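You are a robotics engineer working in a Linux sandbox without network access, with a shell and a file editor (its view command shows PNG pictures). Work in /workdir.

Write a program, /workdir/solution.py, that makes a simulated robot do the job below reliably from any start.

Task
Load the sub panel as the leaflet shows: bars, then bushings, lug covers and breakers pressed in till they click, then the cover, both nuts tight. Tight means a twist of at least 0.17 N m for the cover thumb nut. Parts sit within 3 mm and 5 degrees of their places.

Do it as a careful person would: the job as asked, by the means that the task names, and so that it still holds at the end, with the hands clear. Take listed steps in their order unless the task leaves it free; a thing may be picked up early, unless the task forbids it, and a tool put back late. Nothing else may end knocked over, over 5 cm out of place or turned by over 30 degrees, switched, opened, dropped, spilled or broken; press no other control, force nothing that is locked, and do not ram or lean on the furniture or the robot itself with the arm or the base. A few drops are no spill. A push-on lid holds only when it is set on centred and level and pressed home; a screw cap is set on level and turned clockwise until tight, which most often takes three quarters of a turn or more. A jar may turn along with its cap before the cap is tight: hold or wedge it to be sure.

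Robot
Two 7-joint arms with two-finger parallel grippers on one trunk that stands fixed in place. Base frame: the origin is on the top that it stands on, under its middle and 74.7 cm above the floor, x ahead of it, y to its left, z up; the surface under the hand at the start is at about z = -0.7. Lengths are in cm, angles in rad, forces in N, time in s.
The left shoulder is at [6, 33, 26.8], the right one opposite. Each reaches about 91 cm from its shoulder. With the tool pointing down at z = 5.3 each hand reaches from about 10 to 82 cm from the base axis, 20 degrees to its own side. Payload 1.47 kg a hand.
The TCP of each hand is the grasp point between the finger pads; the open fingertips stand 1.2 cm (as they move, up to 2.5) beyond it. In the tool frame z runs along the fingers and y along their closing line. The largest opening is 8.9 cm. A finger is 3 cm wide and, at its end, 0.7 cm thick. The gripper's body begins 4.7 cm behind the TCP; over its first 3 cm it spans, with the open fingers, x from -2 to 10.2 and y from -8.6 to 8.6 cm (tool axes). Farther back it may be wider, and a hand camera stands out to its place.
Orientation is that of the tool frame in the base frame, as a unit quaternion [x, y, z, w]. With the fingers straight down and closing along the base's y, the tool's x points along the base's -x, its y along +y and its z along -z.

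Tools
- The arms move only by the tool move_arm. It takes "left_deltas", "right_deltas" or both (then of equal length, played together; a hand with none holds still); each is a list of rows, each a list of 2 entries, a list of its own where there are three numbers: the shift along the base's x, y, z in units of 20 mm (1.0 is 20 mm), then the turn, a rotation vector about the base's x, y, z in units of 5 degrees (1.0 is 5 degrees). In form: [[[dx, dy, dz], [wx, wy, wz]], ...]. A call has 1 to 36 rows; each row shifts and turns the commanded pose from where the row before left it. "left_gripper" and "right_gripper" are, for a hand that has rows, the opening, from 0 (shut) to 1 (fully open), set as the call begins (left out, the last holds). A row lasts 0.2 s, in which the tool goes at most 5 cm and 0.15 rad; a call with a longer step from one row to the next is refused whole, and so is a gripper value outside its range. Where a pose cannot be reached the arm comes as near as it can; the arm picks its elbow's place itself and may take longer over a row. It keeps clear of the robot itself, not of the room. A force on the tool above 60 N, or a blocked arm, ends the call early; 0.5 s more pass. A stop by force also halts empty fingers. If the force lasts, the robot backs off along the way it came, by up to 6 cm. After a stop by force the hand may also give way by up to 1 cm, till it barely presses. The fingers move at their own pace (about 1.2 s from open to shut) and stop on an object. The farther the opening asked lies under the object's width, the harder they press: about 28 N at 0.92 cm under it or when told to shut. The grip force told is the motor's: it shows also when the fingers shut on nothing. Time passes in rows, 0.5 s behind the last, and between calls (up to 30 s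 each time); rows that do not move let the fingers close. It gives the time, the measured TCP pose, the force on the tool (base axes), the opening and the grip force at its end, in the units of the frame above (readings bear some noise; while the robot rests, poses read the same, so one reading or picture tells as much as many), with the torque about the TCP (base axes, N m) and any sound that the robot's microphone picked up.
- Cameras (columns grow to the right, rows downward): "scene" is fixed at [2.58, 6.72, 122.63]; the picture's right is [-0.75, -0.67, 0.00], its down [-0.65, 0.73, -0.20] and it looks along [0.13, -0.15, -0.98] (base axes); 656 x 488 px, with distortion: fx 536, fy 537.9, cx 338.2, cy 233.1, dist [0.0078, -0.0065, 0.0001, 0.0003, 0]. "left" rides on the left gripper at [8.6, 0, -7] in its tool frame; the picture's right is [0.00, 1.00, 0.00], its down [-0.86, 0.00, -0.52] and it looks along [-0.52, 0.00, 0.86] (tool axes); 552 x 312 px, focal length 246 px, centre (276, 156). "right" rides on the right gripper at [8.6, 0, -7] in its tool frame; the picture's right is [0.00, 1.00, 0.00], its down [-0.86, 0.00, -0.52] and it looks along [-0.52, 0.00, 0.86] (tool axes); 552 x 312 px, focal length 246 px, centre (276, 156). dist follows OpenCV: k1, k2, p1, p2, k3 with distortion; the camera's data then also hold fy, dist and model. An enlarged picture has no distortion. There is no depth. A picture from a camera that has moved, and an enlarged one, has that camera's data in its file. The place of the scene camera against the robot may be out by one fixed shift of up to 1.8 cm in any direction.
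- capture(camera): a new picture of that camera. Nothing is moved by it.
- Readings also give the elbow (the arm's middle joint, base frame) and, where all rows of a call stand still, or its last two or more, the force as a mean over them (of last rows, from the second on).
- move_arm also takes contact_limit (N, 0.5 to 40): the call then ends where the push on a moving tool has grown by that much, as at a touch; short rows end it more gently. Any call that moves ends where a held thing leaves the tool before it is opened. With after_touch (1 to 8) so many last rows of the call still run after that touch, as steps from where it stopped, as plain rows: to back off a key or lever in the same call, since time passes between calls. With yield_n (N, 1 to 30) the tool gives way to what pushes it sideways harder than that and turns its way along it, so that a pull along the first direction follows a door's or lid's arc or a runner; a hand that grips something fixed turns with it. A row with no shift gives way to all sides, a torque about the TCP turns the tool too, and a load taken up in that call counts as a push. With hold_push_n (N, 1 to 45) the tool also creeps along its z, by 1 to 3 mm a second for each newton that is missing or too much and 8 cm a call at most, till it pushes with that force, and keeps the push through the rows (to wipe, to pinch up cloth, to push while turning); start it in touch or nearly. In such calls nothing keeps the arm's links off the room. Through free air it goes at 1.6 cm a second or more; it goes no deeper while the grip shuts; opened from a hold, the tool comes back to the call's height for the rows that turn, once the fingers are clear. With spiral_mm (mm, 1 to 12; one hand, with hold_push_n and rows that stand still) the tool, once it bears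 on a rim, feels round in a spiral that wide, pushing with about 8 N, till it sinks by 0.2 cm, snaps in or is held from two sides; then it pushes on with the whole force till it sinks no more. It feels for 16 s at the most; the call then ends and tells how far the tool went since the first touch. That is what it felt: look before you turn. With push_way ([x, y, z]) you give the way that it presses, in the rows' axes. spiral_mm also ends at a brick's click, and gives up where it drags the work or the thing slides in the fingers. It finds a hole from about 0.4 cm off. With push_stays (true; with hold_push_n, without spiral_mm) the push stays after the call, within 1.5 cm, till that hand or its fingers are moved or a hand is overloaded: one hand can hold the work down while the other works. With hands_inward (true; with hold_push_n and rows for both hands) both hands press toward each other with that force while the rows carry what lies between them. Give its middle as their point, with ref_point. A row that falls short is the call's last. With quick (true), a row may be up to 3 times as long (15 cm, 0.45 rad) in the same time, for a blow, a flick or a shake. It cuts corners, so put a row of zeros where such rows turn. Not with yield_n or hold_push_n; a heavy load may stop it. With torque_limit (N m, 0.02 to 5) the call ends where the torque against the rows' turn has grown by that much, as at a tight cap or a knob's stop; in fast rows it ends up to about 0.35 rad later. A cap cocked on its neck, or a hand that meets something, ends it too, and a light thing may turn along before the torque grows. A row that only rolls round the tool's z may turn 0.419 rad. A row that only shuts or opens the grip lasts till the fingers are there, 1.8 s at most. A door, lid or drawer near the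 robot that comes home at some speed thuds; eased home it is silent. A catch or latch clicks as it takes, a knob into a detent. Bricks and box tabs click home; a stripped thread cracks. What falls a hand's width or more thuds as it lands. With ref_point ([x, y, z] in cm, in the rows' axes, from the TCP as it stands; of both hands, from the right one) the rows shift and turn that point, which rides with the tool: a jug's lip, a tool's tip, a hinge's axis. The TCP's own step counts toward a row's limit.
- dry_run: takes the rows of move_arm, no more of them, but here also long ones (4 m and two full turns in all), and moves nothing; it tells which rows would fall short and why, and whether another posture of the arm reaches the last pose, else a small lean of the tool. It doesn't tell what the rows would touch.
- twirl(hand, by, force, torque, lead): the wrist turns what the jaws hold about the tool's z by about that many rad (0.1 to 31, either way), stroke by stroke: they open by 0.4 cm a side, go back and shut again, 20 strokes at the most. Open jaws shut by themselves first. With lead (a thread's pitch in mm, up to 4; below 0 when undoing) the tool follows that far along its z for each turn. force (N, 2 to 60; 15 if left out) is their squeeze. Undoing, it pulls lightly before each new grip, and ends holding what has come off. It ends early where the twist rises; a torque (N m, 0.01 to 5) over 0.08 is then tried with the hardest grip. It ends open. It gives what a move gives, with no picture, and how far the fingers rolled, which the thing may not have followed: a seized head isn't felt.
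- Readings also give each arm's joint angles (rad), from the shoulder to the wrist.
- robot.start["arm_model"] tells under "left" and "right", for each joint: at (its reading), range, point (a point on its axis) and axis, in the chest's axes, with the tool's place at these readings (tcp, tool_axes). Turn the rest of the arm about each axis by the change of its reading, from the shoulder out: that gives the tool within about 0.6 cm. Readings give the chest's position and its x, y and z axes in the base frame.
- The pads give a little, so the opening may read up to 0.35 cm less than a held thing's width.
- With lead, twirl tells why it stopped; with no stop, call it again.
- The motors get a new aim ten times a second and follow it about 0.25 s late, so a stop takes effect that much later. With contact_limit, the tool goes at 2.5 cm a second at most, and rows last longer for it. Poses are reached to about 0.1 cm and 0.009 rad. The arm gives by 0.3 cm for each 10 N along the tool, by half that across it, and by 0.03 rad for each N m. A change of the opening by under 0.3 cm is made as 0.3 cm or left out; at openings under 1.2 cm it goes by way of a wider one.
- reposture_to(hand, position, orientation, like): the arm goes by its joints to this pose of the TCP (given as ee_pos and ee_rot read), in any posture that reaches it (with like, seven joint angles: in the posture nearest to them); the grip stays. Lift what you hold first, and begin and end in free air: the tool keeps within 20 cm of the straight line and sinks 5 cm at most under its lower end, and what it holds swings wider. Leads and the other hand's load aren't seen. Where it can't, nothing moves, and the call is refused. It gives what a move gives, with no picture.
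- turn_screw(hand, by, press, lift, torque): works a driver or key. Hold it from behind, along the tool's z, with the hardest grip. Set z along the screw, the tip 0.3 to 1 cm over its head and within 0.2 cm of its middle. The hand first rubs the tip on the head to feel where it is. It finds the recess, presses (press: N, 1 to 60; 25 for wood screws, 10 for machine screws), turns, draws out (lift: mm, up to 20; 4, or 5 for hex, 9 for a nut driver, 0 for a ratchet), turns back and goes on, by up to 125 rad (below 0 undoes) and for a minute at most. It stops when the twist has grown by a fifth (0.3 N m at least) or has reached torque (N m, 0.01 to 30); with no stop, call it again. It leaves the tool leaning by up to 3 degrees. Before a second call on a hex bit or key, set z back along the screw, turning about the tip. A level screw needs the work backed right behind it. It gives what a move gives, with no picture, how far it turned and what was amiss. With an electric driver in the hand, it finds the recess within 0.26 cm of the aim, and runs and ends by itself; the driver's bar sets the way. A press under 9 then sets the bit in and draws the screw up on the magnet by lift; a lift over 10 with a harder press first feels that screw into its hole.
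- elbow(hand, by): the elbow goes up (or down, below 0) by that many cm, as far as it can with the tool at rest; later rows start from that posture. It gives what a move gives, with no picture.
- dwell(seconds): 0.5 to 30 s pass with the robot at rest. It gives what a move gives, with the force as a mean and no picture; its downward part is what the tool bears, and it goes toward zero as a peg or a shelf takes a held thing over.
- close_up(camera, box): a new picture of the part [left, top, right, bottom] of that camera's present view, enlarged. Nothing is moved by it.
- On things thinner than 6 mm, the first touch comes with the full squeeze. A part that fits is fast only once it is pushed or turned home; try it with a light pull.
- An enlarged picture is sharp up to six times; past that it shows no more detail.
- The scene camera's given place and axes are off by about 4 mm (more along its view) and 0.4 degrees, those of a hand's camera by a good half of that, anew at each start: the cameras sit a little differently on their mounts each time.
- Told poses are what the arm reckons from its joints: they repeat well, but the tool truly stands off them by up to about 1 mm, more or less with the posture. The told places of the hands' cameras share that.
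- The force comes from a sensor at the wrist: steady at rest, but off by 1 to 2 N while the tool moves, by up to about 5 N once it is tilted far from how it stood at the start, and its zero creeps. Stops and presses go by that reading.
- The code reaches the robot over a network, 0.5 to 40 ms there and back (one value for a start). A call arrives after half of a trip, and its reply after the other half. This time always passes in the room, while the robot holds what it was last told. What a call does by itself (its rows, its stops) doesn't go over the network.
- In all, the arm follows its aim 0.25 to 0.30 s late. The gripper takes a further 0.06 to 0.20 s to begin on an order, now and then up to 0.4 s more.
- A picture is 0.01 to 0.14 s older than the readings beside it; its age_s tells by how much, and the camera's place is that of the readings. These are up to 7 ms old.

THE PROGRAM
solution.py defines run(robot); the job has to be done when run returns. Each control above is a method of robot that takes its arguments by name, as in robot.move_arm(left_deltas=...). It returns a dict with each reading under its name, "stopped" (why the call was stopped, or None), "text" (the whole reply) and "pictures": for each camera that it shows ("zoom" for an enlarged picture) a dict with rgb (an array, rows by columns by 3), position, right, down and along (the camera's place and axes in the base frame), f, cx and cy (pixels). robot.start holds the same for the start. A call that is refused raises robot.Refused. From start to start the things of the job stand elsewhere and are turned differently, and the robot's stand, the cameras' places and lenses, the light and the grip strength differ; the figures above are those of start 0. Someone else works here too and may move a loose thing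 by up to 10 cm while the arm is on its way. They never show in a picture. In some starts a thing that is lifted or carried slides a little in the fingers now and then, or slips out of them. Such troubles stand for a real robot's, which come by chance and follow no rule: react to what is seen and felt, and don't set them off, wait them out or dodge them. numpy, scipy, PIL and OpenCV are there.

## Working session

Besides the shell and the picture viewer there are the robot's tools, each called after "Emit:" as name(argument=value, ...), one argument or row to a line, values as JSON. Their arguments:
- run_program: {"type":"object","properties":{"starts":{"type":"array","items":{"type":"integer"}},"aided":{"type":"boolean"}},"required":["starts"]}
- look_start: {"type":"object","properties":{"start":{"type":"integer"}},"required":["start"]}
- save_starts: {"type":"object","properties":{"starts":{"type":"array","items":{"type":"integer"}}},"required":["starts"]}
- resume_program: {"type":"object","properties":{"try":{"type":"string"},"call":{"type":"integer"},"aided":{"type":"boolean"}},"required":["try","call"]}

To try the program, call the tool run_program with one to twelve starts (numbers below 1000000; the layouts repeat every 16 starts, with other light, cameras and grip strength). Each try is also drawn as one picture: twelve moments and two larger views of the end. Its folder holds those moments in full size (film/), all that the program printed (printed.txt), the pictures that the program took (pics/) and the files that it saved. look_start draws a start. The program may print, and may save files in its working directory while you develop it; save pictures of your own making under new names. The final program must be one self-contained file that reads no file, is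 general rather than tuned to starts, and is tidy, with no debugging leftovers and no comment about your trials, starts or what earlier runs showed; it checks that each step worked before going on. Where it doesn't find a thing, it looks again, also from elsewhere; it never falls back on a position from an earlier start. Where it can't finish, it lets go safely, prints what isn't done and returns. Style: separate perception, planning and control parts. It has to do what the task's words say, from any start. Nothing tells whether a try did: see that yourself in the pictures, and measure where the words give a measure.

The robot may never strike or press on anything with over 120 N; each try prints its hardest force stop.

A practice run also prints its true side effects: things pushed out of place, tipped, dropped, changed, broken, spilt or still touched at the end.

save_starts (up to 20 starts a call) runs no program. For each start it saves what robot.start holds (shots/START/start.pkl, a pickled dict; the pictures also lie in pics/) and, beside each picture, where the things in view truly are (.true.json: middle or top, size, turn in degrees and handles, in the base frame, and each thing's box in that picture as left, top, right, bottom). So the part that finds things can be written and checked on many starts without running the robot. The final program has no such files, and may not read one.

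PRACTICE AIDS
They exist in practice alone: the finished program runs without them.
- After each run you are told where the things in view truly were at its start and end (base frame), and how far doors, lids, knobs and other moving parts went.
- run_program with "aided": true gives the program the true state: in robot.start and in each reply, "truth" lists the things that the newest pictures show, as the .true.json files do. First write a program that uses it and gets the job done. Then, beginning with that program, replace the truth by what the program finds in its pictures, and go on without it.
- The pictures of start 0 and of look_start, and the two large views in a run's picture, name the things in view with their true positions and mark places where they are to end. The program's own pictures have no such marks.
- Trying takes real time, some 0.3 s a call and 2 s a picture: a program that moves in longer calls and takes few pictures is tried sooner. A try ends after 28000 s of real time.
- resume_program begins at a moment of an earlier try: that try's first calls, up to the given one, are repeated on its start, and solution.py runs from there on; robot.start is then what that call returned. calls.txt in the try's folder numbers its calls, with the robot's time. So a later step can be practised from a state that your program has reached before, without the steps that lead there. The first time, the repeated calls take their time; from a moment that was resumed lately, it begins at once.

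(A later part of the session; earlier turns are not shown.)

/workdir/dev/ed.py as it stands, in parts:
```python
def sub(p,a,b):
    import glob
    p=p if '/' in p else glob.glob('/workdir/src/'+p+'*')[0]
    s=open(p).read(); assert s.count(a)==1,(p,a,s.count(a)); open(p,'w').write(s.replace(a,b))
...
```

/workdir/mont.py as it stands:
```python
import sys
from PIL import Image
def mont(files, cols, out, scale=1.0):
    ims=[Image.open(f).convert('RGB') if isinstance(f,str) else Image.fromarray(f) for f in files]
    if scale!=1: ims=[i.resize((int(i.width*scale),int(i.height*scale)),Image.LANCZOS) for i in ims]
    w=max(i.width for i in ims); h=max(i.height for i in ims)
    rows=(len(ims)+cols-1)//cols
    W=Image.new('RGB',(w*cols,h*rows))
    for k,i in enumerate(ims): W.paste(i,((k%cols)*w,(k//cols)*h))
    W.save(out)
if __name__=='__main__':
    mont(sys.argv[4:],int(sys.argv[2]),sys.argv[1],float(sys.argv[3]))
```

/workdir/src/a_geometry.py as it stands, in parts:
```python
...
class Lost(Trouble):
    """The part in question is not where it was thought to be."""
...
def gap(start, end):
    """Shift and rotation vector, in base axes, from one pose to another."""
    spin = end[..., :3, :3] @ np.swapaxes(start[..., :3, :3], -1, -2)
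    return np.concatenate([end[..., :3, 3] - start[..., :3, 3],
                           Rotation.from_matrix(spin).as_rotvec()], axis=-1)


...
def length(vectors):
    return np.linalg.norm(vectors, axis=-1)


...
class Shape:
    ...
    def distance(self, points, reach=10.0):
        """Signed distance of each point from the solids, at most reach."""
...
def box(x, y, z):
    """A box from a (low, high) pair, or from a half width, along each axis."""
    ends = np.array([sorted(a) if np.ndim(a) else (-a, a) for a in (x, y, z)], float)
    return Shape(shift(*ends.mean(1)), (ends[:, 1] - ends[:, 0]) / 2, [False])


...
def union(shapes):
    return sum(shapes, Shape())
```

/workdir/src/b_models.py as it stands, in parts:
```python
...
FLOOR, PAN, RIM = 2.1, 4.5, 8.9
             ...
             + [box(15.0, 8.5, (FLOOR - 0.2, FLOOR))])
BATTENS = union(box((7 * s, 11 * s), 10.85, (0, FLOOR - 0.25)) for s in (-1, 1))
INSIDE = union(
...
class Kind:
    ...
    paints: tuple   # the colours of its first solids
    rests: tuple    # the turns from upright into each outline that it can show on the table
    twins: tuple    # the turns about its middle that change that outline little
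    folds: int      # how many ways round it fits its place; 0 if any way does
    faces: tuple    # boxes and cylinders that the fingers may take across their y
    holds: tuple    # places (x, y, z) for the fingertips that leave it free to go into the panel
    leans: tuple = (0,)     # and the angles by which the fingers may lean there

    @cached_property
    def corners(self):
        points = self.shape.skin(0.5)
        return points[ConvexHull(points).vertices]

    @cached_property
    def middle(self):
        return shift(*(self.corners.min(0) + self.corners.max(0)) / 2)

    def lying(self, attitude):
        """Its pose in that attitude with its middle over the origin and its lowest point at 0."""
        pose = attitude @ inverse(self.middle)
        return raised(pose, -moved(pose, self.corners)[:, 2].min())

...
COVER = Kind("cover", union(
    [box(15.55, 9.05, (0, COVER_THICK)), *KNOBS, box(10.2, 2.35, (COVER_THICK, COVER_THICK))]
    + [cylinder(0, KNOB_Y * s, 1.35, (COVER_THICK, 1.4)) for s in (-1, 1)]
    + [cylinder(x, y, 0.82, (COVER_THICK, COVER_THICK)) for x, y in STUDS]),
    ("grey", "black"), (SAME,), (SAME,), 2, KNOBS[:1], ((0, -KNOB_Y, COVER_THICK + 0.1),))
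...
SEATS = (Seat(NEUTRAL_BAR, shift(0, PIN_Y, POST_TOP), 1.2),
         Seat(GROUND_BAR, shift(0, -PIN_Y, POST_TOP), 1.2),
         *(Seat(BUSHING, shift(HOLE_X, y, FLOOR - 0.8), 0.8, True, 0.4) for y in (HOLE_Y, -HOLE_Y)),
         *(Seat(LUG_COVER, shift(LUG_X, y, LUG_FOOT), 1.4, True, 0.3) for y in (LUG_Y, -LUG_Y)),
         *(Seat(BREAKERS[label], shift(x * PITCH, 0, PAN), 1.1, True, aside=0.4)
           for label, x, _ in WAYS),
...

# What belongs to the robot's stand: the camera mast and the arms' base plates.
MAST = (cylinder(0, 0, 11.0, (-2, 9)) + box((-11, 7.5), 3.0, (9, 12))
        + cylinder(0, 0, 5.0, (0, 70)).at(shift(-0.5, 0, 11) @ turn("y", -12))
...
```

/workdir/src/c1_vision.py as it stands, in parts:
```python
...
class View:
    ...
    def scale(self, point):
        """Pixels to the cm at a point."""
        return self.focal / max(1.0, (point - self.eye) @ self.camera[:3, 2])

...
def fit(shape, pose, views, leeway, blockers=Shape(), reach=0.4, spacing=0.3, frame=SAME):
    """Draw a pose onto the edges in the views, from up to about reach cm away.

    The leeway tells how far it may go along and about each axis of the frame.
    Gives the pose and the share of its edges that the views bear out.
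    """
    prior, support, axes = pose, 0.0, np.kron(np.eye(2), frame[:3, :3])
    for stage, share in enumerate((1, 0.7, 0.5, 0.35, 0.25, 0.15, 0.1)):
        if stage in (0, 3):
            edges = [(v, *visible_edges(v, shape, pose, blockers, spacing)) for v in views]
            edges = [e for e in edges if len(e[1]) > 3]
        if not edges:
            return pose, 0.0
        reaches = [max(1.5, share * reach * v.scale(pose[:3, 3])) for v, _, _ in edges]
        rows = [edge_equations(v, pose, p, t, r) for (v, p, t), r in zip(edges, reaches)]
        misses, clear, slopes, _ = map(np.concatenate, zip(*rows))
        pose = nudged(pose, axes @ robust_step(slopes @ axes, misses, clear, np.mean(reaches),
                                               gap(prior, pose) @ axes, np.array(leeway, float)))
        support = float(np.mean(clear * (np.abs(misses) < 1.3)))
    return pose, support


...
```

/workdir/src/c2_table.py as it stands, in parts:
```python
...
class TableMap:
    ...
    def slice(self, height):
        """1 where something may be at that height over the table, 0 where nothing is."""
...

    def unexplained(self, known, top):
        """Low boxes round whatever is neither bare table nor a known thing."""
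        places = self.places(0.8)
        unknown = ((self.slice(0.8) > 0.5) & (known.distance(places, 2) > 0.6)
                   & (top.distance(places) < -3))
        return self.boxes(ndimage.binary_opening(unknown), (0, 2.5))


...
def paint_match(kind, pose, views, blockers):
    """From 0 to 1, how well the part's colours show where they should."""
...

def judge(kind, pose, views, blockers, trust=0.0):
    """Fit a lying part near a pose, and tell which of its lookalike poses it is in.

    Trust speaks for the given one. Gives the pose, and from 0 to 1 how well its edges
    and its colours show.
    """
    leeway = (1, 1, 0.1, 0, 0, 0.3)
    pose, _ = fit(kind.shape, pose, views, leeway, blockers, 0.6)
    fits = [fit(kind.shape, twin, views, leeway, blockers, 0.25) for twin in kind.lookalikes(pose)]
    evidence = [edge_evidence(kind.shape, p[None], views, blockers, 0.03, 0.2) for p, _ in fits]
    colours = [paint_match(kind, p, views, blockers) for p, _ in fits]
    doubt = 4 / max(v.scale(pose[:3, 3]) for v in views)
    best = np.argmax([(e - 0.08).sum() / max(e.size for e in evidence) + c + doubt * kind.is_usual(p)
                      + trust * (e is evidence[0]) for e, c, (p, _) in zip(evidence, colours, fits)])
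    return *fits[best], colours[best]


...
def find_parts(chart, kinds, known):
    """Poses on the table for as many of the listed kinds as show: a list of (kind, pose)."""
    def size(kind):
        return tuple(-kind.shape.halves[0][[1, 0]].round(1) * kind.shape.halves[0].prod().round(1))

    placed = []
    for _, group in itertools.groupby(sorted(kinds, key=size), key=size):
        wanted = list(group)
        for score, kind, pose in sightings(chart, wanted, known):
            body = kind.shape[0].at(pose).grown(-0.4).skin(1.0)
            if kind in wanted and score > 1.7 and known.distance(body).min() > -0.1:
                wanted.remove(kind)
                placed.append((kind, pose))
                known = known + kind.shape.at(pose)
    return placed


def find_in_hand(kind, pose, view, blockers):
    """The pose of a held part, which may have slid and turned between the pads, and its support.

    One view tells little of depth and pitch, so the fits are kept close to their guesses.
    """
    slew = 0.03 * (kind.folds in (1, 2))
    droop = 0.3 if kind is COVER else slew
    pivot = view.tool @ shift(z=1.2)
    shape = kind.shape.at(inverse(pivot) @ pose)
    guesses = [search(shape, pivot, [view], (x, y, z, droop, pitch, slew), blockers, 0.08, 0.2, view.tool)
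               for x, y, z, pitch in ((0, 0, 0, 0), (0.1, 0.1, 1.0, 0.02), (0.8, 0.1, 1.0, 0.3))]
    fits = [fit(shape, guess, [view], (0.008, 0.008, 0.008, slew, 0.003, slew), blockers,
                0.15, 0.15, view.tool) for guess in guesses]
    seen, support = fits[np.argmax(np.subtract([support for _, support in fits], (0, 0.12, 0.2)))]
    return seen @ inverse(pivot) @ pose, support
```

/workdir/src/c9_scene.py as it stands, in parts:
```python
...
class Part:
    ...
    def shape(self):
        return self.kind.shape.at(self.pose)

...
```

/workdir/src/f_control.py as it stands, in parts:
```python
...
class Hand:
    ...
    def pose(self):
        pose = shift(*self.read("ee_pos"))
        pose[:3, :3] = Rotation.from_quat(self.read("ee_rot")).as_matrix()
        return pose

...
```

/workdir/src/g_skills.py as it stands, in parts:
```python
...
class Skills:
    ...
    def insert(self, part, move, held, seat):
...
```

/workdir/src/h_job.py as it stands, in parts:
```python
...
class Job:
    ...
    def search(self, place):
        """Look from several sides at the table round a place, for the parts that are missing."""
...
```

```bash
cd /workdir && cat src/g_skills.py src/h_job.py dev/harness.py dev/z1.py dev/r.py dev/r_nut.py dev/mk.sh dev/t_plan.py
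```

```text
# =============================================================================
# Control: skills
# =============================================================================

class Skills:
    """Carries out what the planner chose, and checks it by sight and touch."""

    def __init__(self, rig, planner, scene):
        self.rig, self.planner, self.scene = rig, planner, scene

    def travel(self, hand, posture, part=None, held=None):
        """Bring an arm to a posture by a clear way; held is the part's pose in the tool frame."""
        load = Shape() if held is None else part.kind.shape.at(held)
        space = self.planner.space(hand, part, as_it_stands=True)
        for stop in space.route(hand.posture, posture, cargo_points(hand.opening, load)):
            hand.swing(stop)

    def park(self, hand):
        if np.abs(hand.posture - self.planner.parked[hand]).max() > 0.1:
            self.travel(hand, self.planner.parked[hand])

    def go(self, hand, posture):
        """Bring an empty hand to a posture, with the other arm out of its way."""
        self.park(self.rig.other(hand))
        self.travel(hand, posture)

    def aim_camera(self, hand, eye, target):
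        """Point the hand's camera at a target; tell whether that could be done."""
        posture = self.planner.viewpoint(hand, eye, target)
        if posture is not None:
            self.go(hand, posture)
        return posture is not None

    def sight(self, hand, part, pose, views):
        """Take one more view of a part that should lie near a pose; give the pose that all show."""
        kind, blockers = part.kind, self.scene.things(part).near(pose[:3, 3], 20)
        views.append(hand.focus(kind.shape.at(pose).skin(1.0), 1.0 if views else 2.0))
        if len(views) > 1:
            return fit(kind.shape, pose, views, (1, 1, 1, 0, 0, 0.1 * (kind.folds > 0)), blockers, 0.25, 0.2)[0]
        seen, edges, colours = judge(kind, pose, views, blockers, trust=0.1 if pose[2, 2] > 0.9 else 1)
        if edges < 0.4 or colours < 0.2:
            raise Lost(f"the {kind.name} is not where it was")
        part.pose = min(seen @ kind.spins, key=lambda p: length(gap(pose, p)[3:]))
        if length(gap(pose, part.pose) * (1, 1, 1, 5, 5, 5)) > 1.2:
            raise Trouble(f"the {kind.name} lies otherwise than was thought")
        return part.pose if kind.folds else shift(*gap(pose, seen)[:3]) @ pose

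    def pick(self, part, move):
        """Grip and lift the part; give its pose in the tool frame."""
        hand, grip, pose, views = move.hand, move.grip, move.take.pose, []
        hand.set_opening(jaw_opening(grip.width))
        self.go(hand, move.take.posture)
        for height in (4.5, 0):
            pose = self.sight(hand, part, pose, views)
            hand.glide(raised(pose @ grip.tool, height + 3.5))
            if hand.feel(raised(pose @ grip.tool, height), pace=0.4) > 0.3:
                hand.glide(raised(hand.pose, RISE - height))
                raise Lost(f"the fingers met something on their way to the {part.kind.name}")
        hand.align(pose @ grip.tool)
        hand.set_opening(max(0, grip.width - 1.2))
        held = inverse(hand.pose) @ self.sight(hand, part, pose, views)
        hand.glide(raised(hand.pose, RISE))
        if abs(hand.opening - grip.width + 0.1) > 0.35:
            raise Lost(f"the grip on the {part.kind.name} failed")
        return twist(gap(SAME, held @ grip.tool) * (1, 0, 1, 0, 1, 0)) @ inverse(grip.tool)

    def set_down(self, hand, part, held, reach):
        self.travel(hand, reach.posture, part, held)
        hand.glide(raised(reach.pose, 2.0) @ inverse(held))
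        hand.feel(raised(reach.pose, -0.5) @ inverse(held), 4.0)
        part.pose = reach.pose
        hand.set_opening(jaw_opening(hand.opening))
        hand.glide(raised(hand.pose, RISE))

    def measure(self, hand, part, held, goal):
        """How the part sits in the fingers and where its seat is, seen from one posture."""
        scene, shape, pose = self.scene, part.kind.shape, hand.pose @ held
        view = hand.focus(shape.at(pose).skin(1.0), 1.0)
        pose, support = find_in_hand(part.kind, pose, view, scene.things(part).near(pose[:3, 3], 20))
        if support < 0.3:
            raise Misfit(f"the {part.kind.name} does not show in the fingers as it should")
        loaded = PANEL + union(p.shape for p in scene.parts if p.seated).at(inverse(scene.panel))
        view = hand.focus(shape.at(goal).skin(1.0), 5.0)
        panel, support = fit(loaded, scene.panel, [view], (0.2, 0.2, 0.2, 0, 0, 0),
                             shape.at(pose).grown(0.15), 0.3, 0.25)
        if support > 0.3:
            goal = panel @ inverse(scene.panel) @ goal
        return inverse(hand.pose) @ pose, goal

    def find_way_in(self, hand, goal, lead):
        """Lower the tool lightly toward a pose, and feel round about it till the part goes in.

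        Gives the force reading of the free tool.
        """
        for along in (0, -0.12, 0.12):
            aim = shift(*goal[:2, 0] * along) @ goal
            hand.align(raised(aim, lead + 0.3))
            idle = hand.force
            hand.feel(raised(aim, -0.2), 3.0, 0.06)
            if hand.sink(goal, idle) > lead / 2:
                hand.spiral()
            if hand.sink(goal, idle) < lead / 2:
                return idle
            hand.relax(idle)
            hand.glide(raised(hand.pose, 0.5))
        raise Misfit("the part does not go into its seat")

    def press(self, hand, lowest, idle):
        """Push down harder and harder, till something clicks or the tool is at its lowest."""
        clicks, load = self.rig.clicks, 0.0
        for _ in range(16):
            if self.rig.clicks == clicks and load < 47 and hand.height > lowest:
                load = hand.bear(min(load + 8, 51), idle)[2]

    def press_home(self, part):
        """Press on a part that stands in its seat with the shut fingertips."""
        hand, posture, tool = self.planner.pressing(part)
        hand.set_opening(0)
        self.go(hand, posture)
        hand.glide(raised(tool, RISE - 1))
        hand.feel(raised(tool, 1.0), pace=0.4)
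        idle = hand.force
        if hand.feel(raised(tool, -0.3), 4.0) < 0.9:
            self.press(hand, tool[2, 3] - 0.5, idle)
            hand.relax(idle)
        hand.glide(raised(hand.pose, RISE))

    def insert(self, part, move, held, seat):
        hand, clicks = move.hand, self.rig.clicks
        goal = raised(move.leave.pose, -seat.proud)
        aside = shift(*self.scene.panel[:3, 0] * seat.aside)
        self.travel(hand, move.leave.posture, part, held)
        hand.glide(aside @ raised(goal, RISE) @ inverse(held))
        if hand.feel(aside @ raised(goal, seat.lead + 1.0) @ inverse(held), 6.0, 0.4) > 0.5:
            raise Misfit(f"the {part.kind.name} met something above its seat")
        seen, goal = self.measure(hand, part, held, goal)
        slip = gap(held @ move.grip.tool, seen @ move.grip.tool)
        if length(slip[:3]) > 0.25 or length(slip[3:]) > 0.1:
            raise Misfit(f"the {part.kind.name} has moved in the fingers")
        idle = self.find_way_in(hand, goal @ inverse(seen), seat.lead)
        if seat.clicks and self.rig.clicks == clicks:
            self.press(hand, (goal @ inverse(seen))[2, 3] - 0.3, idle)
        hand.relax(idle)
        hand.set_opening(jaw_opening(move.grip.width, True))
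        hand.glide(raised(hand.pose, RISE))
        part.pose = goal
        if seat.clicks and self.rig.clicks == clicks:
            self.press_home(part)
        part.seated = True


# =============================================================================
# The job
# =============================================================================

# Places over its own half of the table from which each hand takes the first pictures.
LOOKOUTS = ((16, 62), (48, 60), (52, 30), (20, 16))


class Job:
    def __init__(self, robot):
        self.rig = Rig(robot)
        self.hands = list(self.rig.hands.values())
        self.scene = Scene()
        self.planner = Planner(self.hands, self.scene)
        self.skills = Skills(self.rig, self.planner, self.scene)

    def look_around(self, hand, stations):
        views = []
        for eye, target in stations:
            if self.skills.aim_camera(hand, eye, target):
                views += hand.tiles()
        return views

    def survey(self):
        """Find the panel, true the cameras on it, then find all else on the table."""
        scene, views = self.scene, []
        scene.strays = box((-10, 90), 120, (-5, 11)) + box((49, 90), 120, (0, 28))
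        for hand in self.hands[::-1]:
            side = hand.chain.side
            views += self.look_around(hand, [((x, y * side, 47), (0.7 * x + 9.6, 0.9 * y * side, 0))
                                             for x, y in (*LOOKOUTS, (34 - 14 * side, 0))])
            hand.lens.learn_colours(views)
        panel, support = find_panel(TableMap(views, scene.table, (-8, -60), (60, 60), 0.5))
        if support < 0.25:
            raise Trouble("the panel was not found")
        stations = [self.look_around(hand, [moved(panel, np.array([(x, y, 38), (0, 0, 4)]))])
                    for hand in self.hands for x, y in ((-18, 0), (0, 10), (18, 0), (0, -10))]
        scene.panel = calibrate(panel, [station for station in stations if station])
        views = sum(stations, views)
        scene.table = scene.panel[2, 3]
        chart = TableMap(views, scene.table, (-12, -110), (90, 110), 0.5)
        scene.top = chart.table_top()
        leaflet = find_leaflet(chart, scene.footprints())
        if leaflet is not None:
            scene.fixtures = LEAFLET.at(leaflet)
        cover = find_cover(chart, scene.footprints())
        if cover is not None:
            scene.parts.append(Part(COVER, cover))
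            scene.fixtures += box(14, 7.5, (-3, -0.1)).at(cover)
        chart = TableMap(views, scene.table, (-8, -85), (72, 85), 0.25)
        self.note_parts(chart)
        scene.strays = chart.unexplained(scene.footprints(), scene.top)
        for patch in scene.strays.poses:
            if scene.missing():
                self.search(patch[:3, 3])
        scene.strays = chart.unexplained(scene.footprints(), scene.top)

    def note_parts(self, chart):
        wanted = [kind for kind in self.scene.missing() if kind is not COVER]
        self.scene.parts += [Part(*found) for found in find_parts(chart, wanted, self.scene.footprints())]

    def search(self, place):
        """Look from several sides at the table round a place, for the parts that are missing."""
        target, views = np.append(place[:2], self.scene.table), []
        stations = [(target + (x, y, 32), target) for x, y in ((-12, 0), (0, 12), (12, 0), (0, -12))]
        for hand in sorted(self.hands, key=lambda h: abs(length((target - h.chain.shoulder)[:2]) - 35)):
            if len(views) < 12:
                views += self.look_around(hand, stations)
        self.note_parts(TableMap(views, self.scene.table, place[:2] - 24, place[:2] + 24, 0.2))

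    def install(self, seat):
        """Bring a part to its seat, by way of other places on the table where it has to."""
        scene, skills = self.scene, self.skills
        for _ in range(6):
            part = scene.loose(seat.kind)[0]
            move = self.planner.move(part, seat)
            hand = move.hand
            try:
                held = skills.pick(part, move)
                if move.seats:
                    return skills.insert(part, move, held, seat)
                skills.set_down(hand, part, held, move.leave)
            except Misfit as trouble:
                print(trouble)
                hand.glide(raised(hand.pose, RISE))
                skills.set_down(hand, part, held, move.take)
            except Lost as trouble:
                print(trouble)
                scene.parts.remove(part)
                hand.set_opening(OPEN)
                self.search(hand.pose[:3, 3])
            except Trouble as trouble:
                print(trouble)
        raise Trouble(f"the {seat.kind.name} could not be seated")


# ---- dev harness
import pickle, time, os, re
np.set_printoptions(precision=2,suppress=True,linewidth=170)
K={s.kind.name:s.kind for s in SEATS}
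SHOTS=[]; CALLS=[0]; VERBOSE=[False]; LOGF=[]
_vinit=View.__init__
def _rec(self,shot,lens,tool,opening):
    _vinit(self,shot,lens,tool,opening); self.number=len(SHOTS)
    SHOTS.append(dict(shot=dict(shot),fix=lens.fix,table=lens.table,grey=lens.grey,tool=tool,opening=opening,call=CALLS[0]))
View.__init__=_rec
_call=Rig.call
def _logged(self,tool,**a):
    try: r=_call(self,tool,**a)
    except Trouble as e:
        CALLS[0]+=1; LOGF.append('%d %s %s\n   %s'%(CALLS[0],tool,{k:v for k,v in a.items() if 'deltas' not in k},self.reading.get('text','')+'\nstopped RAISED '+str(e))); raise
    CALLS[0]+=1
    LOGF.append('%d %s %s\n   %s'%(CALLS[0],tool,{k:v for k,v in a.items() if 'deltas' not in k},r['text']))
    return r
Rig.call=_logged
def p6(T): return np.r_[T[:3,3],np.degrees(Rotation.from_matrix(T[:3,:3]).as_rotvec())]
def state(job):
    S=job.scene
    return dict(start={k:v for k,v in START[0].items() if k!='pictures'},lens={h.name:vars(h.lens) for h in job.hands},table=S.table,top=vars(S.top),panel=S.panel,
      fixtures=vars(S.fixtures),strays=vars(S.strays),parts=[(p.kind.name,p.pose,p.seated) for p in S.parts],call=CALLS[0])
def checkpoint(job,name):
    pickle.dump(state(job),open('ck_%s.pkl'%name,'wb')); print('checkpoint',name,'call',CALLS[0],'t %.0f'%job.rig.reading['time'])
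START=[None]
def begin(robot,ck=None):
    if ck is None:
        START[0]=robot.start; return Job(robot)
    d=pickle.load(open(ck,'rb')); now=robot.start; START[0]=d['start']
    class Proxy:
        start=d['start']
        def __getattr__(s,n): return getattr(robot,n)
    job=Job(Proxy()); CALLS[0]=d['call']
    job.rig.reading=now if 'left_ee_pos' in now else robot.dwell(seconds=0.5)
    for h in job.hands: vars(h.lens).update(d['lens'][h.name])
    S=job.scene; S.table,S.top,S.panel=d['table'],Shape(**d['top']),d['panel']
    S.fixtures=Shape(**d['fixtures']); S.strays=Shape(**d['strays']); S.parts[:]=[Part(K[n],T,s) for n,T,s in d['parts']]
    return job
def finish(first=0):
    pickle.dump(SHOTS[first:],open('shots.pkl','wb')); open('log.txt','w').write('\n'.join(LOGF))
def brief(job,hand,tag=''):
    r=job.rig.reading; t=r['text']
    print(tag,'F',np.array(r[hand.name+'_wrist_force']),'open',r[hand.name+'_opening'],'stop:',r['stopped'],'| sound:',r.get('sound'))
JOB=[None]; TRACE=[True]
def wrap(owner,name,after,before=None):
    g=globals() if owner is None else None
    f=g[name] if g else getattr(owner,name)
    def w(*a,**k):
        c=before(*a,**k) if before else None
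        r=f(*a,**k); after(r,c,*a,**k); return r
    if g: g[name]=w
    else: setattr(owner,name,w)
def _fih(r,c,kind,pose,view,bl):
    a,b=inverse(view.tool)@pose,inverse(view.tool)@r[0]
    print('  inhand',np.r_[b[:3,3]-a[:3,3],np.degrees(gap(a,b)[3:])],round(r[1],2),'shot',view.number); SHOTS[view.number]['fits']=[(kind.name,r[0])]
wrap(None,'find_in_hand',_fih)
def _meas(r,c,sk,hand,part,held,goal):
    P=r[1]@inverse(goal)@sk.scene.panel; SHOTS[-1]['fits']=[(part.kind.name,hand.pose@r[0]),('panel',P)]; print('  panel',gap(goal,r[1])[:3]@hand.pose[:3,:3])
wrap(Skills,'measure',_meas)
GOAL=[None]; BUF=[]
def _fw0(sk,hand,goal,lead): GOAL[0]=goal; BUF.clear()
def flush(*a,**k):
    if BUF: print('   ',' '.join(BUF)[:700]); BUF.clear()
wrap(Skills,'find_way_in',flush,_fw0)
def _bear(r,c,hand,push,idle):
    d=gap(GOAL[0],hand.pose)[:3]; BUF.append('%.2f/%.0f%s%s'%(d[2],r[2],'(%.0f)'%length(r[:2]) if length(r[:2])>4 else '','!' if hand.rig.clicks>c else ''))
wrap(Hand,'bear',_bear,lambda hand,*a:hand.rig.clicks)
def _feel(r,c,hand,goal,limit=6,pace=0):
    if limit==3.0 and GOAL[0] is not None:
        d=gap(GOAL[0],hand.pose)[:3]; BUF.append('[%.2f,%.2f>%.2f]'%(*d[:2]@GOAL[0][:2,:2],d[2]))
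wrap(Hand,'feel',_feel)
def truth_near(p,r=2):
    return [(t['name'][-12:],t['centre'],t['yaw'],t.get('tilt')) for t in TRUTH[0] if length(np.array(t['centre'])-p)<r]
TRUTH=[[]]
def _tr(r,c,*a,**k):
    if 'truth' in r: TRUTH[0]=r['truth']
wrap(Rig,'call',_tr)
def _ins0(sk,part,m,held,seat): print(part.kind.name,m.hand.name,p6(inverse(sk.scene.panel)@m.leave.pose@m.grip.tool).round(1),'call',CALLS[0]); return sk.rig.clicks
def _ins(r,c,sk,part,m,held,seat):
    flush(); view=m.hand.focus(part.shape.skin(1.0),2.0); SHOTS[-1]['fits']=[(part.kind.name,part.pose)]
    print('  clicks',sk.rig.clicks-c,'shot',view.number,'goal',part.middle,truth_near(part.middle))
wrap(Skills,'insert',_ins,_ins0)
def _sd0(sk,hand,part,held,reach): flush(); print('  set down',part.kind.name,hand.name,reach.pose[:2,3].round(0),'up %.1f'%reach.pose[2,2],'call',CALLS[0])
wrap(Skills,'set_down',lambda *a:0,_sd0)
def _sp(r,c,hand):
    d=gap(GOAL[0],hand.pose)[:3]; BUF.append('spiral[%.2f,%.2f>%.2f]'%(*d[:2]@GOAL[0][:2,:2],d[2]))
wrap(Hand,'spiral',_sp)
wrap(Skills,'press_home',lambda *a:0,lambda *a:BUF.append('FINGERTIP'))
def run(robot):
    job=JOB[0]=begin(robot,'/workdir/data/ck16_nut.pkl'); S=job.scene; sk=job.skills; G,h=pickle.load(open('/workdir/data/G.pkl','rb')); hand=job.rig.hands[h]; goal=S.panel@SEATS[13].pose
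    try:
        print(hand.posture); idle=hand.force-(0,0,3); hand.set_opening(3.6); z=hand.height-G[2,3]
        for k in range(30):
            A=raised(G,z)@turn('z',-90)
            st=gap(hand.pose,A); n=int(length(st[3:])/0.14)+1; hand.play([st/n]*n); hand.set_opening(1.5); o=hand.opening
            r=hand.play([np.array([0,0,-0.025/6,0,0,-np.pi/12])]*6,torque_limit=0.12); z-=0.025
            print(k,o,hand.force-idle,hand.read('wrist_torque')[2],[(t[1][2],t[2]) for t in truth_near(goal[:3,3],3.2)],(r['stopped'] or '')[:60],end='\n' if k%2 else ' | ')
            if r['stopped']:
                for i in range(2):
                    q=hand.posture[6]; r=job.rig.call('twirl',hand=hand.name,by=0.6,lead=1.0,torque=0.25); print(q,hand.posture[6],r['stopped'],r['fingers rolled'],r['strokes'])
                if r['stopped']: break
            hand.set_opening(3.6)
    except Trouble as e: print('FAILED',e)
    finally: flush(); finish()
def run(robot):
    job=JOB[0]=begin(robot,'/workdir/data/ck16_12.pkl'); S=job.scene; sk=job.skills
    try:
        part=S.loose(NUT)[1]; seat=SEATS[13]; m=job.planner.move(part,seat); hand=m.hand; other=job.rig.other(hand); print(hand.name,m.seats)
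        held=sk.pick(part,m)
        sk.travel(hand,m.leave.posture,part,held); seen=held
        hand.glide(raised(m.leave.pose,2.5)@inverse(seen)); seen,goal=sk.measure(hand,part,held,m.leave.pose)
        G=goal@inverse(held); idle=sk.find_way_in(hand,raised(G,0.5),0.9); print(truth_near(goal[:3,3],3.2),goal[:3,3])
        checkpoint(job,'nut'); pickle.dump((G,hand.name),open('G.pkl','wb'))
        for by in (3,6,12,31):
            r=job.rig.call('twirl',hand=hand.name,by=by,lead=1.0,torque=0.22)
            print(by,gap(G,hand.pose)[:3],hand.force-idle,hand.opening,hand.posture[6],truth_near(goal[:3,3],3.2),{k:v for k,v in r.items() if not re.match('left|right|chest|text|truth|pic',k)})
            v=hand.focus(NUT.shape.at(goal).skin(1.0),2); print(v.number)
    except Trouble as e: print('FAILED',e)
    finally: flush(); finish()
#!/bin/bash
cd /workdir
if [ -n "$1" ]; then cat src/[a-z]*.py dev/harness.py "$@" > solution.py; else cat src/[a-z]*.py > solution.py; fi
python3 -m pyflakes solution.py 2>/dev/null || python3 -m py_compile solution.py
from lib import *
cal=load('/workdir/data/cal.pkl')
NAME={'neutral bar':'silver neutral bar','ground bar':'copper ground bar','60 A breaker':'black double breaker','30 A breaker':'gray double breaker','20 A breaker':'gray single breaker','15 A breaker':'black single breaker','GFI breaker':'white single breaker','bushing':'black cable bushing','lug cover':'yellow lug cover','thumb nut':'cover thumb nut','cover':'gray panel cover'}
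K={s.kind.name:s.kind for s in SEATS}
st0=load('/workdir/shots/0/start.pkl')
class R: start=st0
def scene_of(s):
    sc=load(f'/workdir/data/scene{s}.pkl'); P=sc['P']
    L=load(f'/workdir/data/survey{s}.pkl')
    tr=list({(t['name'],tuple(t['centre'])):t for p in L for t in p['st'].get('truth',[])}.values())
    S=Scene(P[2,3],box((-8,76),(P[1,3]-75,P[1,3]+75),500),P,LEAFLET.at(sc['L']))
    for t in tr:
        if t['name'] not in NAME.values(): continue
        k=K[[n for n in NAME if NAME[n]==t['name']][0]]
        c=[T for n,T in sc['parts'] if n==k.name and length((T@k.middle)[:2,3]-t['centre'][:2])<1.5]
        if c and (t['tilt']==90 or k is COVER): T=c[0]
        else: T=shift(*t['centre'][:2],P[2,3])@turn('z',heading(c[0]) if c else t['yaw'])@k.lying(ON_SIDE if t['tilt']==90 else SAME)
        S.parts.append(Part(k,T))
        if k is COVER: S.fixtures=S.fixtures+box(14,7,(-2,-0.1)).at(T)
    return S
if __name__=='__main__':
  for s in map(int,sys.argv[1:]):
    S=scene_of(s); rig=Rig(R); pl=Planner(list(rig.hands.values()),S); out=[]; t0=time.time()
    for seat in SEATS:
        c=S.loose(seat.kind)
        if not c: out.append('?'); continue
        part=c[0]; txt=seat.kind.name[:3].replace(' ','')+':'
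        try:
            for i in range(4):
                m=pl.move(c,seat); part=m.part; tilt=np.degrees(np.arccos(-(m.take.pose@m.grip.tool)[2,2].clip(-1,1)))
                txt+='%s%s%.0f '%(m.hand.name[0].upper(),'' if m.seats else '(w%.0ft%.0f)'%(m.grip.width,tilt),m.cost)
                part.pose=m.leave.pose
                if m.seats: break
        except Trouble as e: txt+='!!'+str(e)[:14]
        part.pose=S.panel@seat.pose; part.seated=True; out.append(txt.strip())
    print(s,'y%.0f'%S.panel[1,3],'t%.0f'%(time.time()-t0),'|'.join(out),flush=True)
```

View /workdir/start0/pics/000_scene.png

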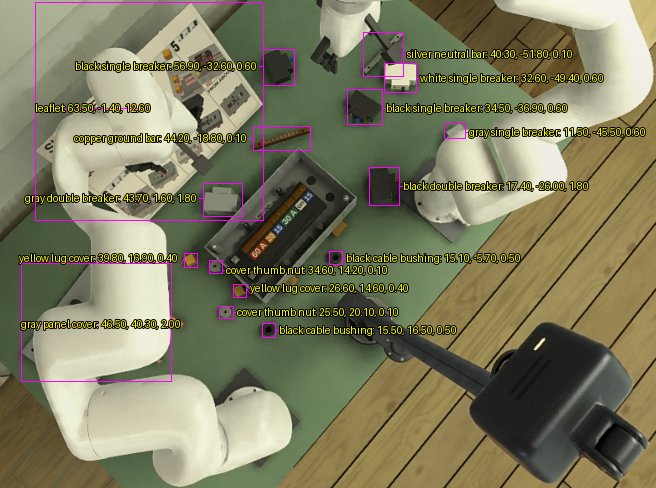

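```bash
cd /workdir && python3 - <<'E'
import sys; sys.path.insert(0,'dev')
from ed import *
sub('b_','BATTENS = union(box((7 * s, 11 * s), 10.85, (0, FLOOR - 0.25)) for s in (-1, 1))','BATTENS = union(box((6.7 * s, 10.3 * s), 10.5, (0, FLOOR - 0.2)) for s in (-1, 1))')
E
cat dev/ed.py dev/lib.py dev/sh.py dev/lg.py; nproc; ls; ls runs 2>/dev/null | tail -3
```

```text
def sub(p,a,b):
    import glob
    p=p if '/' in p else glob.glob('/workdir/src/'+p+'*')[0]
    s=open(p).read(); assert s.count(a)==1,(p,a,s.count(a)); open(p,'w').write(s.replace(a,b))
def between(p,a,z,b):
    """replace from the start of a up to (not including) z"""
    import glob
    p=p if '/' in p else glob.glob('/workdir/src/'+p+'*')[0]
    s=open(p).read(); assert s.count(a)==1,(p,a,s.count(a)); i=s.index(a); j=s.index(z,i+1) if z else len(s); open(p,'w').write(s[:i]+b+s[j:])
import sys,glob,pickle,time,json
sys.path.insert(0,'/workdir'); sys.path.insert(0,'/workdir/dev')
for _f in sorted(glob.glob('/workdir/src/[a-z]*.py')):
    exec(compile(open(_f).read(),_f,'exec'),globals())
from mont import mont
np.set_printoptions(precision=3,suppress=True,linewidth=170)
def load(f): return pickle.load(open(f,'rb'))
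def tool_of(st,h):
    T=shift(*st[h+'_ee_pos']); T[:3,:3]=Rotation.from_quat(st[h+'_ee_rot']).as_matrix(); return T
def views_of(L,fixes):
    out=[]
    for p in L:
        h=p['cam']; v=View(p,fixes[h],tool_of(p['st'],h),p['st'][h+'_opening']); v.tag=p.get('tag'); v.hand=h; v.st=p['st']; out.append(v)
    return out
def overlay(v,items,blockers=Shape(),s=2,spacing=0.25,crop=None):
    im=cv2.resize(v.rgb,None,fx=s,fy=s,interpolation=cv2.INTER_CUBIC)
    for shape,pose in items:
        p,t=visible_edges(v,shape,pose,blockers,spacing)
        if not len(p): continue
        uv,n=edge_normals(v,moved(pose,p),t@pose[:3,:3].T)
        m,c=nearest_edges(v,uv,n,2)
        for q,mm,cc in zip(uv,m,c):
            x,y=((q+0.5)*s-0.5).round().astype(int)
            cv2.circle(im,(int(x),int(y)),1,(0,255,0) if abs(mm)<1 and cc>0.5 else (255,0,255),-1)
    return im
def p6(T): return np.r_[T[:3,3],np.degrees(Rotation.from_matrix(T[:3,:3]).as_rotvec())]

def survey(s):
    fx={'left':Lens(),'right':Lens()}
    V=views_of(load(f'/workdir/data/survey{s}.pkl'),fx)
    for l in fx.values(): l.learn_colours([v for v in V if v.tag=='survey'])
    tr={(t['name'],tuple(t['centre'])):t for v in V for t in v.st.get('truth',[])}
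    return V,fx,list(tr.values())
def shots(run):
    out=[]
    for d in load(glob.glob(f'/workdir/runs/{run}*/shots.pkl')[0]):
        l=Lens(); l.fix,l.table,l.grey=d['fix'],d['table'],d['grey']; v=View(d['shot'],l,d['tool'],d['opening']); v.call=d['call']; v.opening=d['opening']; out.append(v)
    return out
K={s.kind.name:s.kind for s in SEATS}
def scene_ck(f):
    d=load(f); S=Scene(d['table'],Shape(**d['top']),d['panel'],Shape(**d['fixtures']),Shape(**d['strays']),[Part(K[n],T,s) for n,T,s in d['parts']]); return S
def rect(v,pose,z,xr,yr,ppc=60):
    x,y=np.meshgrid(np.arange(*xr,1/ppc),np.arange(yr[1],yr[0],-1/ppc))
    return sample(v.rgb,v.project(moved(pose,np.stack([x,y,0*x+z],-1).reshape(-1,3))).reshape(*x.shape,2))
from lib import *
V=shots(sys.argv[1]); D=load(glob.glob(f'/workdir/runs/{sys.argv[1]}*/shots.pkl')[0]); ims=[]
for i in map(int,sys.argv[2:]):
    items=[(PANEL if n=='panel' else K[n].shape,T) for n,T in D[i].get('fits',[])]
    im=overlay(V[i],items,union(s.at(T) for s,T in items if s is not PANEL).grown(-0.03),1,0.2); cv2.putText(im,str(i),(4,14),0,0.5,(255,255,0),1); ims.append(im)
while len(ims)%min(3,len(ims)): ims.append(ims[0]*0)
c=min(3,len(ims)); cv2.imwrite('/workdir/pics/a.png',np.vstack([np.hstack(ims[k:k+c]) for k in range(0,len(ims),c)])[...,::-1])
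import sys,re,glob
t=open(glob.glob(f'/workdir/runs/{sys.argv[1]}*/log.txt')[0]).read(); h=sys.argv[2]; a,b=int(sys.argv[3]),int(sys.argv[4])
for blk in re.split(r'\n(?=\d+ [a-z_]+ \{)',t):
    n=int(blk.split()[0])
    if a<=n<=b:
        g=lambda k:(re.search(h+'_'+k+r': (.*)',blk) or [0,''])[1].replace(' ','')
        head=blk.split('\n')[0]; head=re.sub(r"'(position|like|orientation|box)': \[.*?\],? ?",'',head).replace("'",'')
        print(head[:60],g('ee_pos'),'F',g('wrist_force'),'T',g('wrist_torque'),g('opening'),g('grip_force'),*[l[:90] for l in blk.split('\n') if 'heard' in l or l.startswith('stopped')])
2
__pycache__
data
dev
mont.py
pics
runs
shots
solution.py
src
start0
036_start16
037_start16
038_start16
```

```bash
cd /workdir && timeout 500 python3 dev/t_plan.py 18 21 23 2>&1 | tail -5
```

```text
18 y15 t44 neu:R8|gro:R9|bus:R12|bus:L(w3t45)8 L10|lug:L10|lug:L(w2t30)12 L11|60:R(w8t45)5 R7|20:R(w8t45)6 R7|15:R(w8t45)6 R6|30:L(w8t30)6 R3|GFI:R(w8t30)15 L6|15:R(w8t45)5 R(w8t30)8 L6|cov:L8|thu:L(w3t30)10 L9|thu:!!no hand can ge
21 y14 t75 neu:L8|gro:R8|bus:L8|bus:L11|lug:L9|lug:R10|60:R(w8t45)4 R3|20:L(w8t45)7 L(w8t45)9 R6|15:R(w8t45)5 R(w8t45)5 R6|30:R(w8t30)4 L(w8t45)6 L4|GFI:R(w8t45)5 R6|15:L(w6t0)6 R(w8t30)10 L6|cov:L8|thu:L(w3t0)13 L5|thu:L(w3t15)21 L4
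23 y-1 t45 neu:R10|gro:R8|bus:R6|bus:L(w3t45)9 L9|lug:R7|lug:R(w2t15)11 R5|60:L(w8t30)7 L(w8t30)5 L4|20:L(w8t30)10 L6|15:R(w8t45)5 R6|30:R(w8t30)13 R3|GFI:R(w8t30)6 R6|15:R(w8t15)4 R(w8t45)10 R6|cov:L8|thu:L5|thu:L(w3t30)11 L5
```

```bash
cd /workdir && python3 - <<'E'
import sys; sys.path.insert(0,'dev')
from ed import *
sub('c1','''        reaches = [max(1.5, share * reach * v.scale(pose[:3, 3])) for v, _, _ in edges]
''','''        scales = np.array([view.scale(pose[:3, 3]) for view, _, _ in edges])
        reaches = np.maximum(1.5, max(0.04, share * reach) * scales)
''')
sub('c1','''        support = float(np.mean(clear * (np.abs(misses) < 1.3)))
''','''        allowed = np.repeat(np.maximum(1.3, 0.045 * scales), [len(p) for _, p, _ in edges])
        support = float(np.mean(clear * (np.abs(misses) < allowed)))
''')
sub('c2','''    def unexplained(self, known, top):
        """Low boxes round whatever is neither bare table nor a known thing."""
        places = self.places(0.8)
        unknown = ((self.slice(0.8) > 0.5) & (known.distance(places, 2) > 0.6)
                   & (top.distance(places) < -3))
        return''','''    def unexplained(self, known, *bounds):
        """Low boxes round whatever, well within the bounds, is neither bare table nor known."""
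        places = self.places(0.8)
        unknown = (self.slice(0.8) > 0.5) & (known.distance(places, 2) > 0.6)
        for bound in bounds:
            unknown &= bound.distance(places) < -3
        return''')
sub('c2','''    leeway = (1, 1, 0.1, 0, 0, 0.3)
''','''    leeway = leeway_of(kind, pose)
''')
sub('c2','''def judge(kind,''','''def leeway_of(kind, pose):
    """How far a fit may move a lying part; only one that lies flat is sure to stay level."""
    if kind is COVER or np.abs(pose[2, :3]).max() < 0.9995:
        return np.array([1, 1, 0.5, 0.1, 0.1, 0.3])
    return np.array([1, 1, 0.1, 0, 0, 0.3])


def judge(kind,''')
sub('c2','''def find_in_hand(''','''def recognise(kind, pose, view, blockers):
    """The kind and pose of the part that should lie close to a pose."""
    guess = search(kind.shape, pose, [view], (1.5, 1.5, 0, 0, 0, 2 / length(kind.corners).max()),
                   blockers, 0.2, 0.3)
    trust = 0.1 if pose[2, 2] > 0.9 else 1
    stayed, strayed = (judge(kind, p, [view], blockers, trust) for p in (pose, guess))
    seen, edges, _ = strayed if sum(strayed[1:]) > sum(stayed[1:]) + 0.1 else stayed
    colours = {rival: paint_match(rival, seen, [view], blockers) - 0.2 * (rival is not kind)
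               for rival in KINDS if rival.size == kind.size}
    if edges < 0.4 or max(colours.values()) < 0.2:
        raise Lost(f"the {kind.name} is not where it was")
    return max(colours, key=colours.get), min(seen @ kind.spins, key=lambda p: length(gap(pose, p)[3:]))


def find_in_hand(''')
sub('c2','''    def size(kind):
        return tuple(-kind.shape.halves[0][[1, 0]].round(1) * kind.shape.halves[0].prod().round(1))

    placed = []
    for _, group in itertools.groupby(sorted(kinds, key=size), key=size):
        wanted = list(group)
''','''    placed = []
    for size in sorted({kind.size for kind in kinds}, reverse=True):
        wanted = [kind for kind in kinds if kind.size == size]
''')
sub('c2','(0.1, 0.1, 1.0, 0.02), (0.8','(0.1, 0.1, 1.0, 0), (0.8')
sub('c2','(0.008, 0.008, 0.008, slew, 0.003, slew)','(0.008, 0.008, 0.008, slew, 0.003 * (kind is COVER), slew)')
sub('b_','''    def lying(self, attitude):''','''    @cached_property
    def size(self):
        return round(float(self.shape.halves[0].prod() * self.shape.halves[0, 1]), 1)

    def lying(self, attitude):''')
sub('b_','''
# What belongs to the robot's stand''','''KINDS = tuple(dict.fromkeys(seat.kind for seat in SEATS))

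# What belongs to the robot's stand''')
E
python3 - <<'E'
import sys; sys.path.insert(0,'/workdir/dev')
from lib import *
print([(k.name,k.size) for k in KINDS])
E
grep -n "stopped\|heard" runs/036_start16/log.txt | head -20; grep -h "^stopped" runs/0{25,26,30,31,33}*/log.txt | cut -c1-150 | sed 's/[0-9.]\+/N/g' | sort | uniq -c; grep -h "^heard" runs/0{25,26,30,31,33}*/log.txt | sed 's/[0-9.]\+/N/g' | sort | uniq -c
```

```text
[('neutral bar', 1.7), ('ground bar', 1.7), ('bushing', 2.1), ('lug cover', 1.2), ('60 A breaker', 74.9), ('20 A breaker', 36.7), ('15 A breaker', 36.7), ('30 A breaker', 74.9), ('GFI breaker', 36.7), ('cover', 159.2), ('thumb nut', 1.3)]
534:stopped in row 12 (right hand): the force on the tool changed by as much as was asked; the commanded pose now lies on the row's line, as far along as the tool got
      1 stopped RAISED reposture_to was refused: it found no way there; nothing moved
      4 stopped in row N (left hand): it sank and bears again, or is held from two sides; the commanded pose is now the measured one
     13 stopped in row N (left hand): the force on the tool changed by as much as was asked; the commanded pose now lies on the row's line, as far along as t
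     17 stopped in row N (left hand): the force on the tool changed by as much as was asked; the commanded pose now lies on the row's line, as far along as th
      1 stopped in row N (right hand): it sank and bears again, or is held from two sides; the commanded pose is now the measured one
     26 stopped in row N (right hand): the force on the tool changed by as much as was asked; the commanded pose now lies on the row's line, as far along as 
      8 stopped in row N (right hand): the force on the tool changed by as much as was asked; the commanded pose now lies on the row's line, as far along as t
      1 stopped in row N (right hand): the force on the tool passed its limit at N N (the readings are from after the stop); the commanded pose is now the m
     10 heard: snap
```

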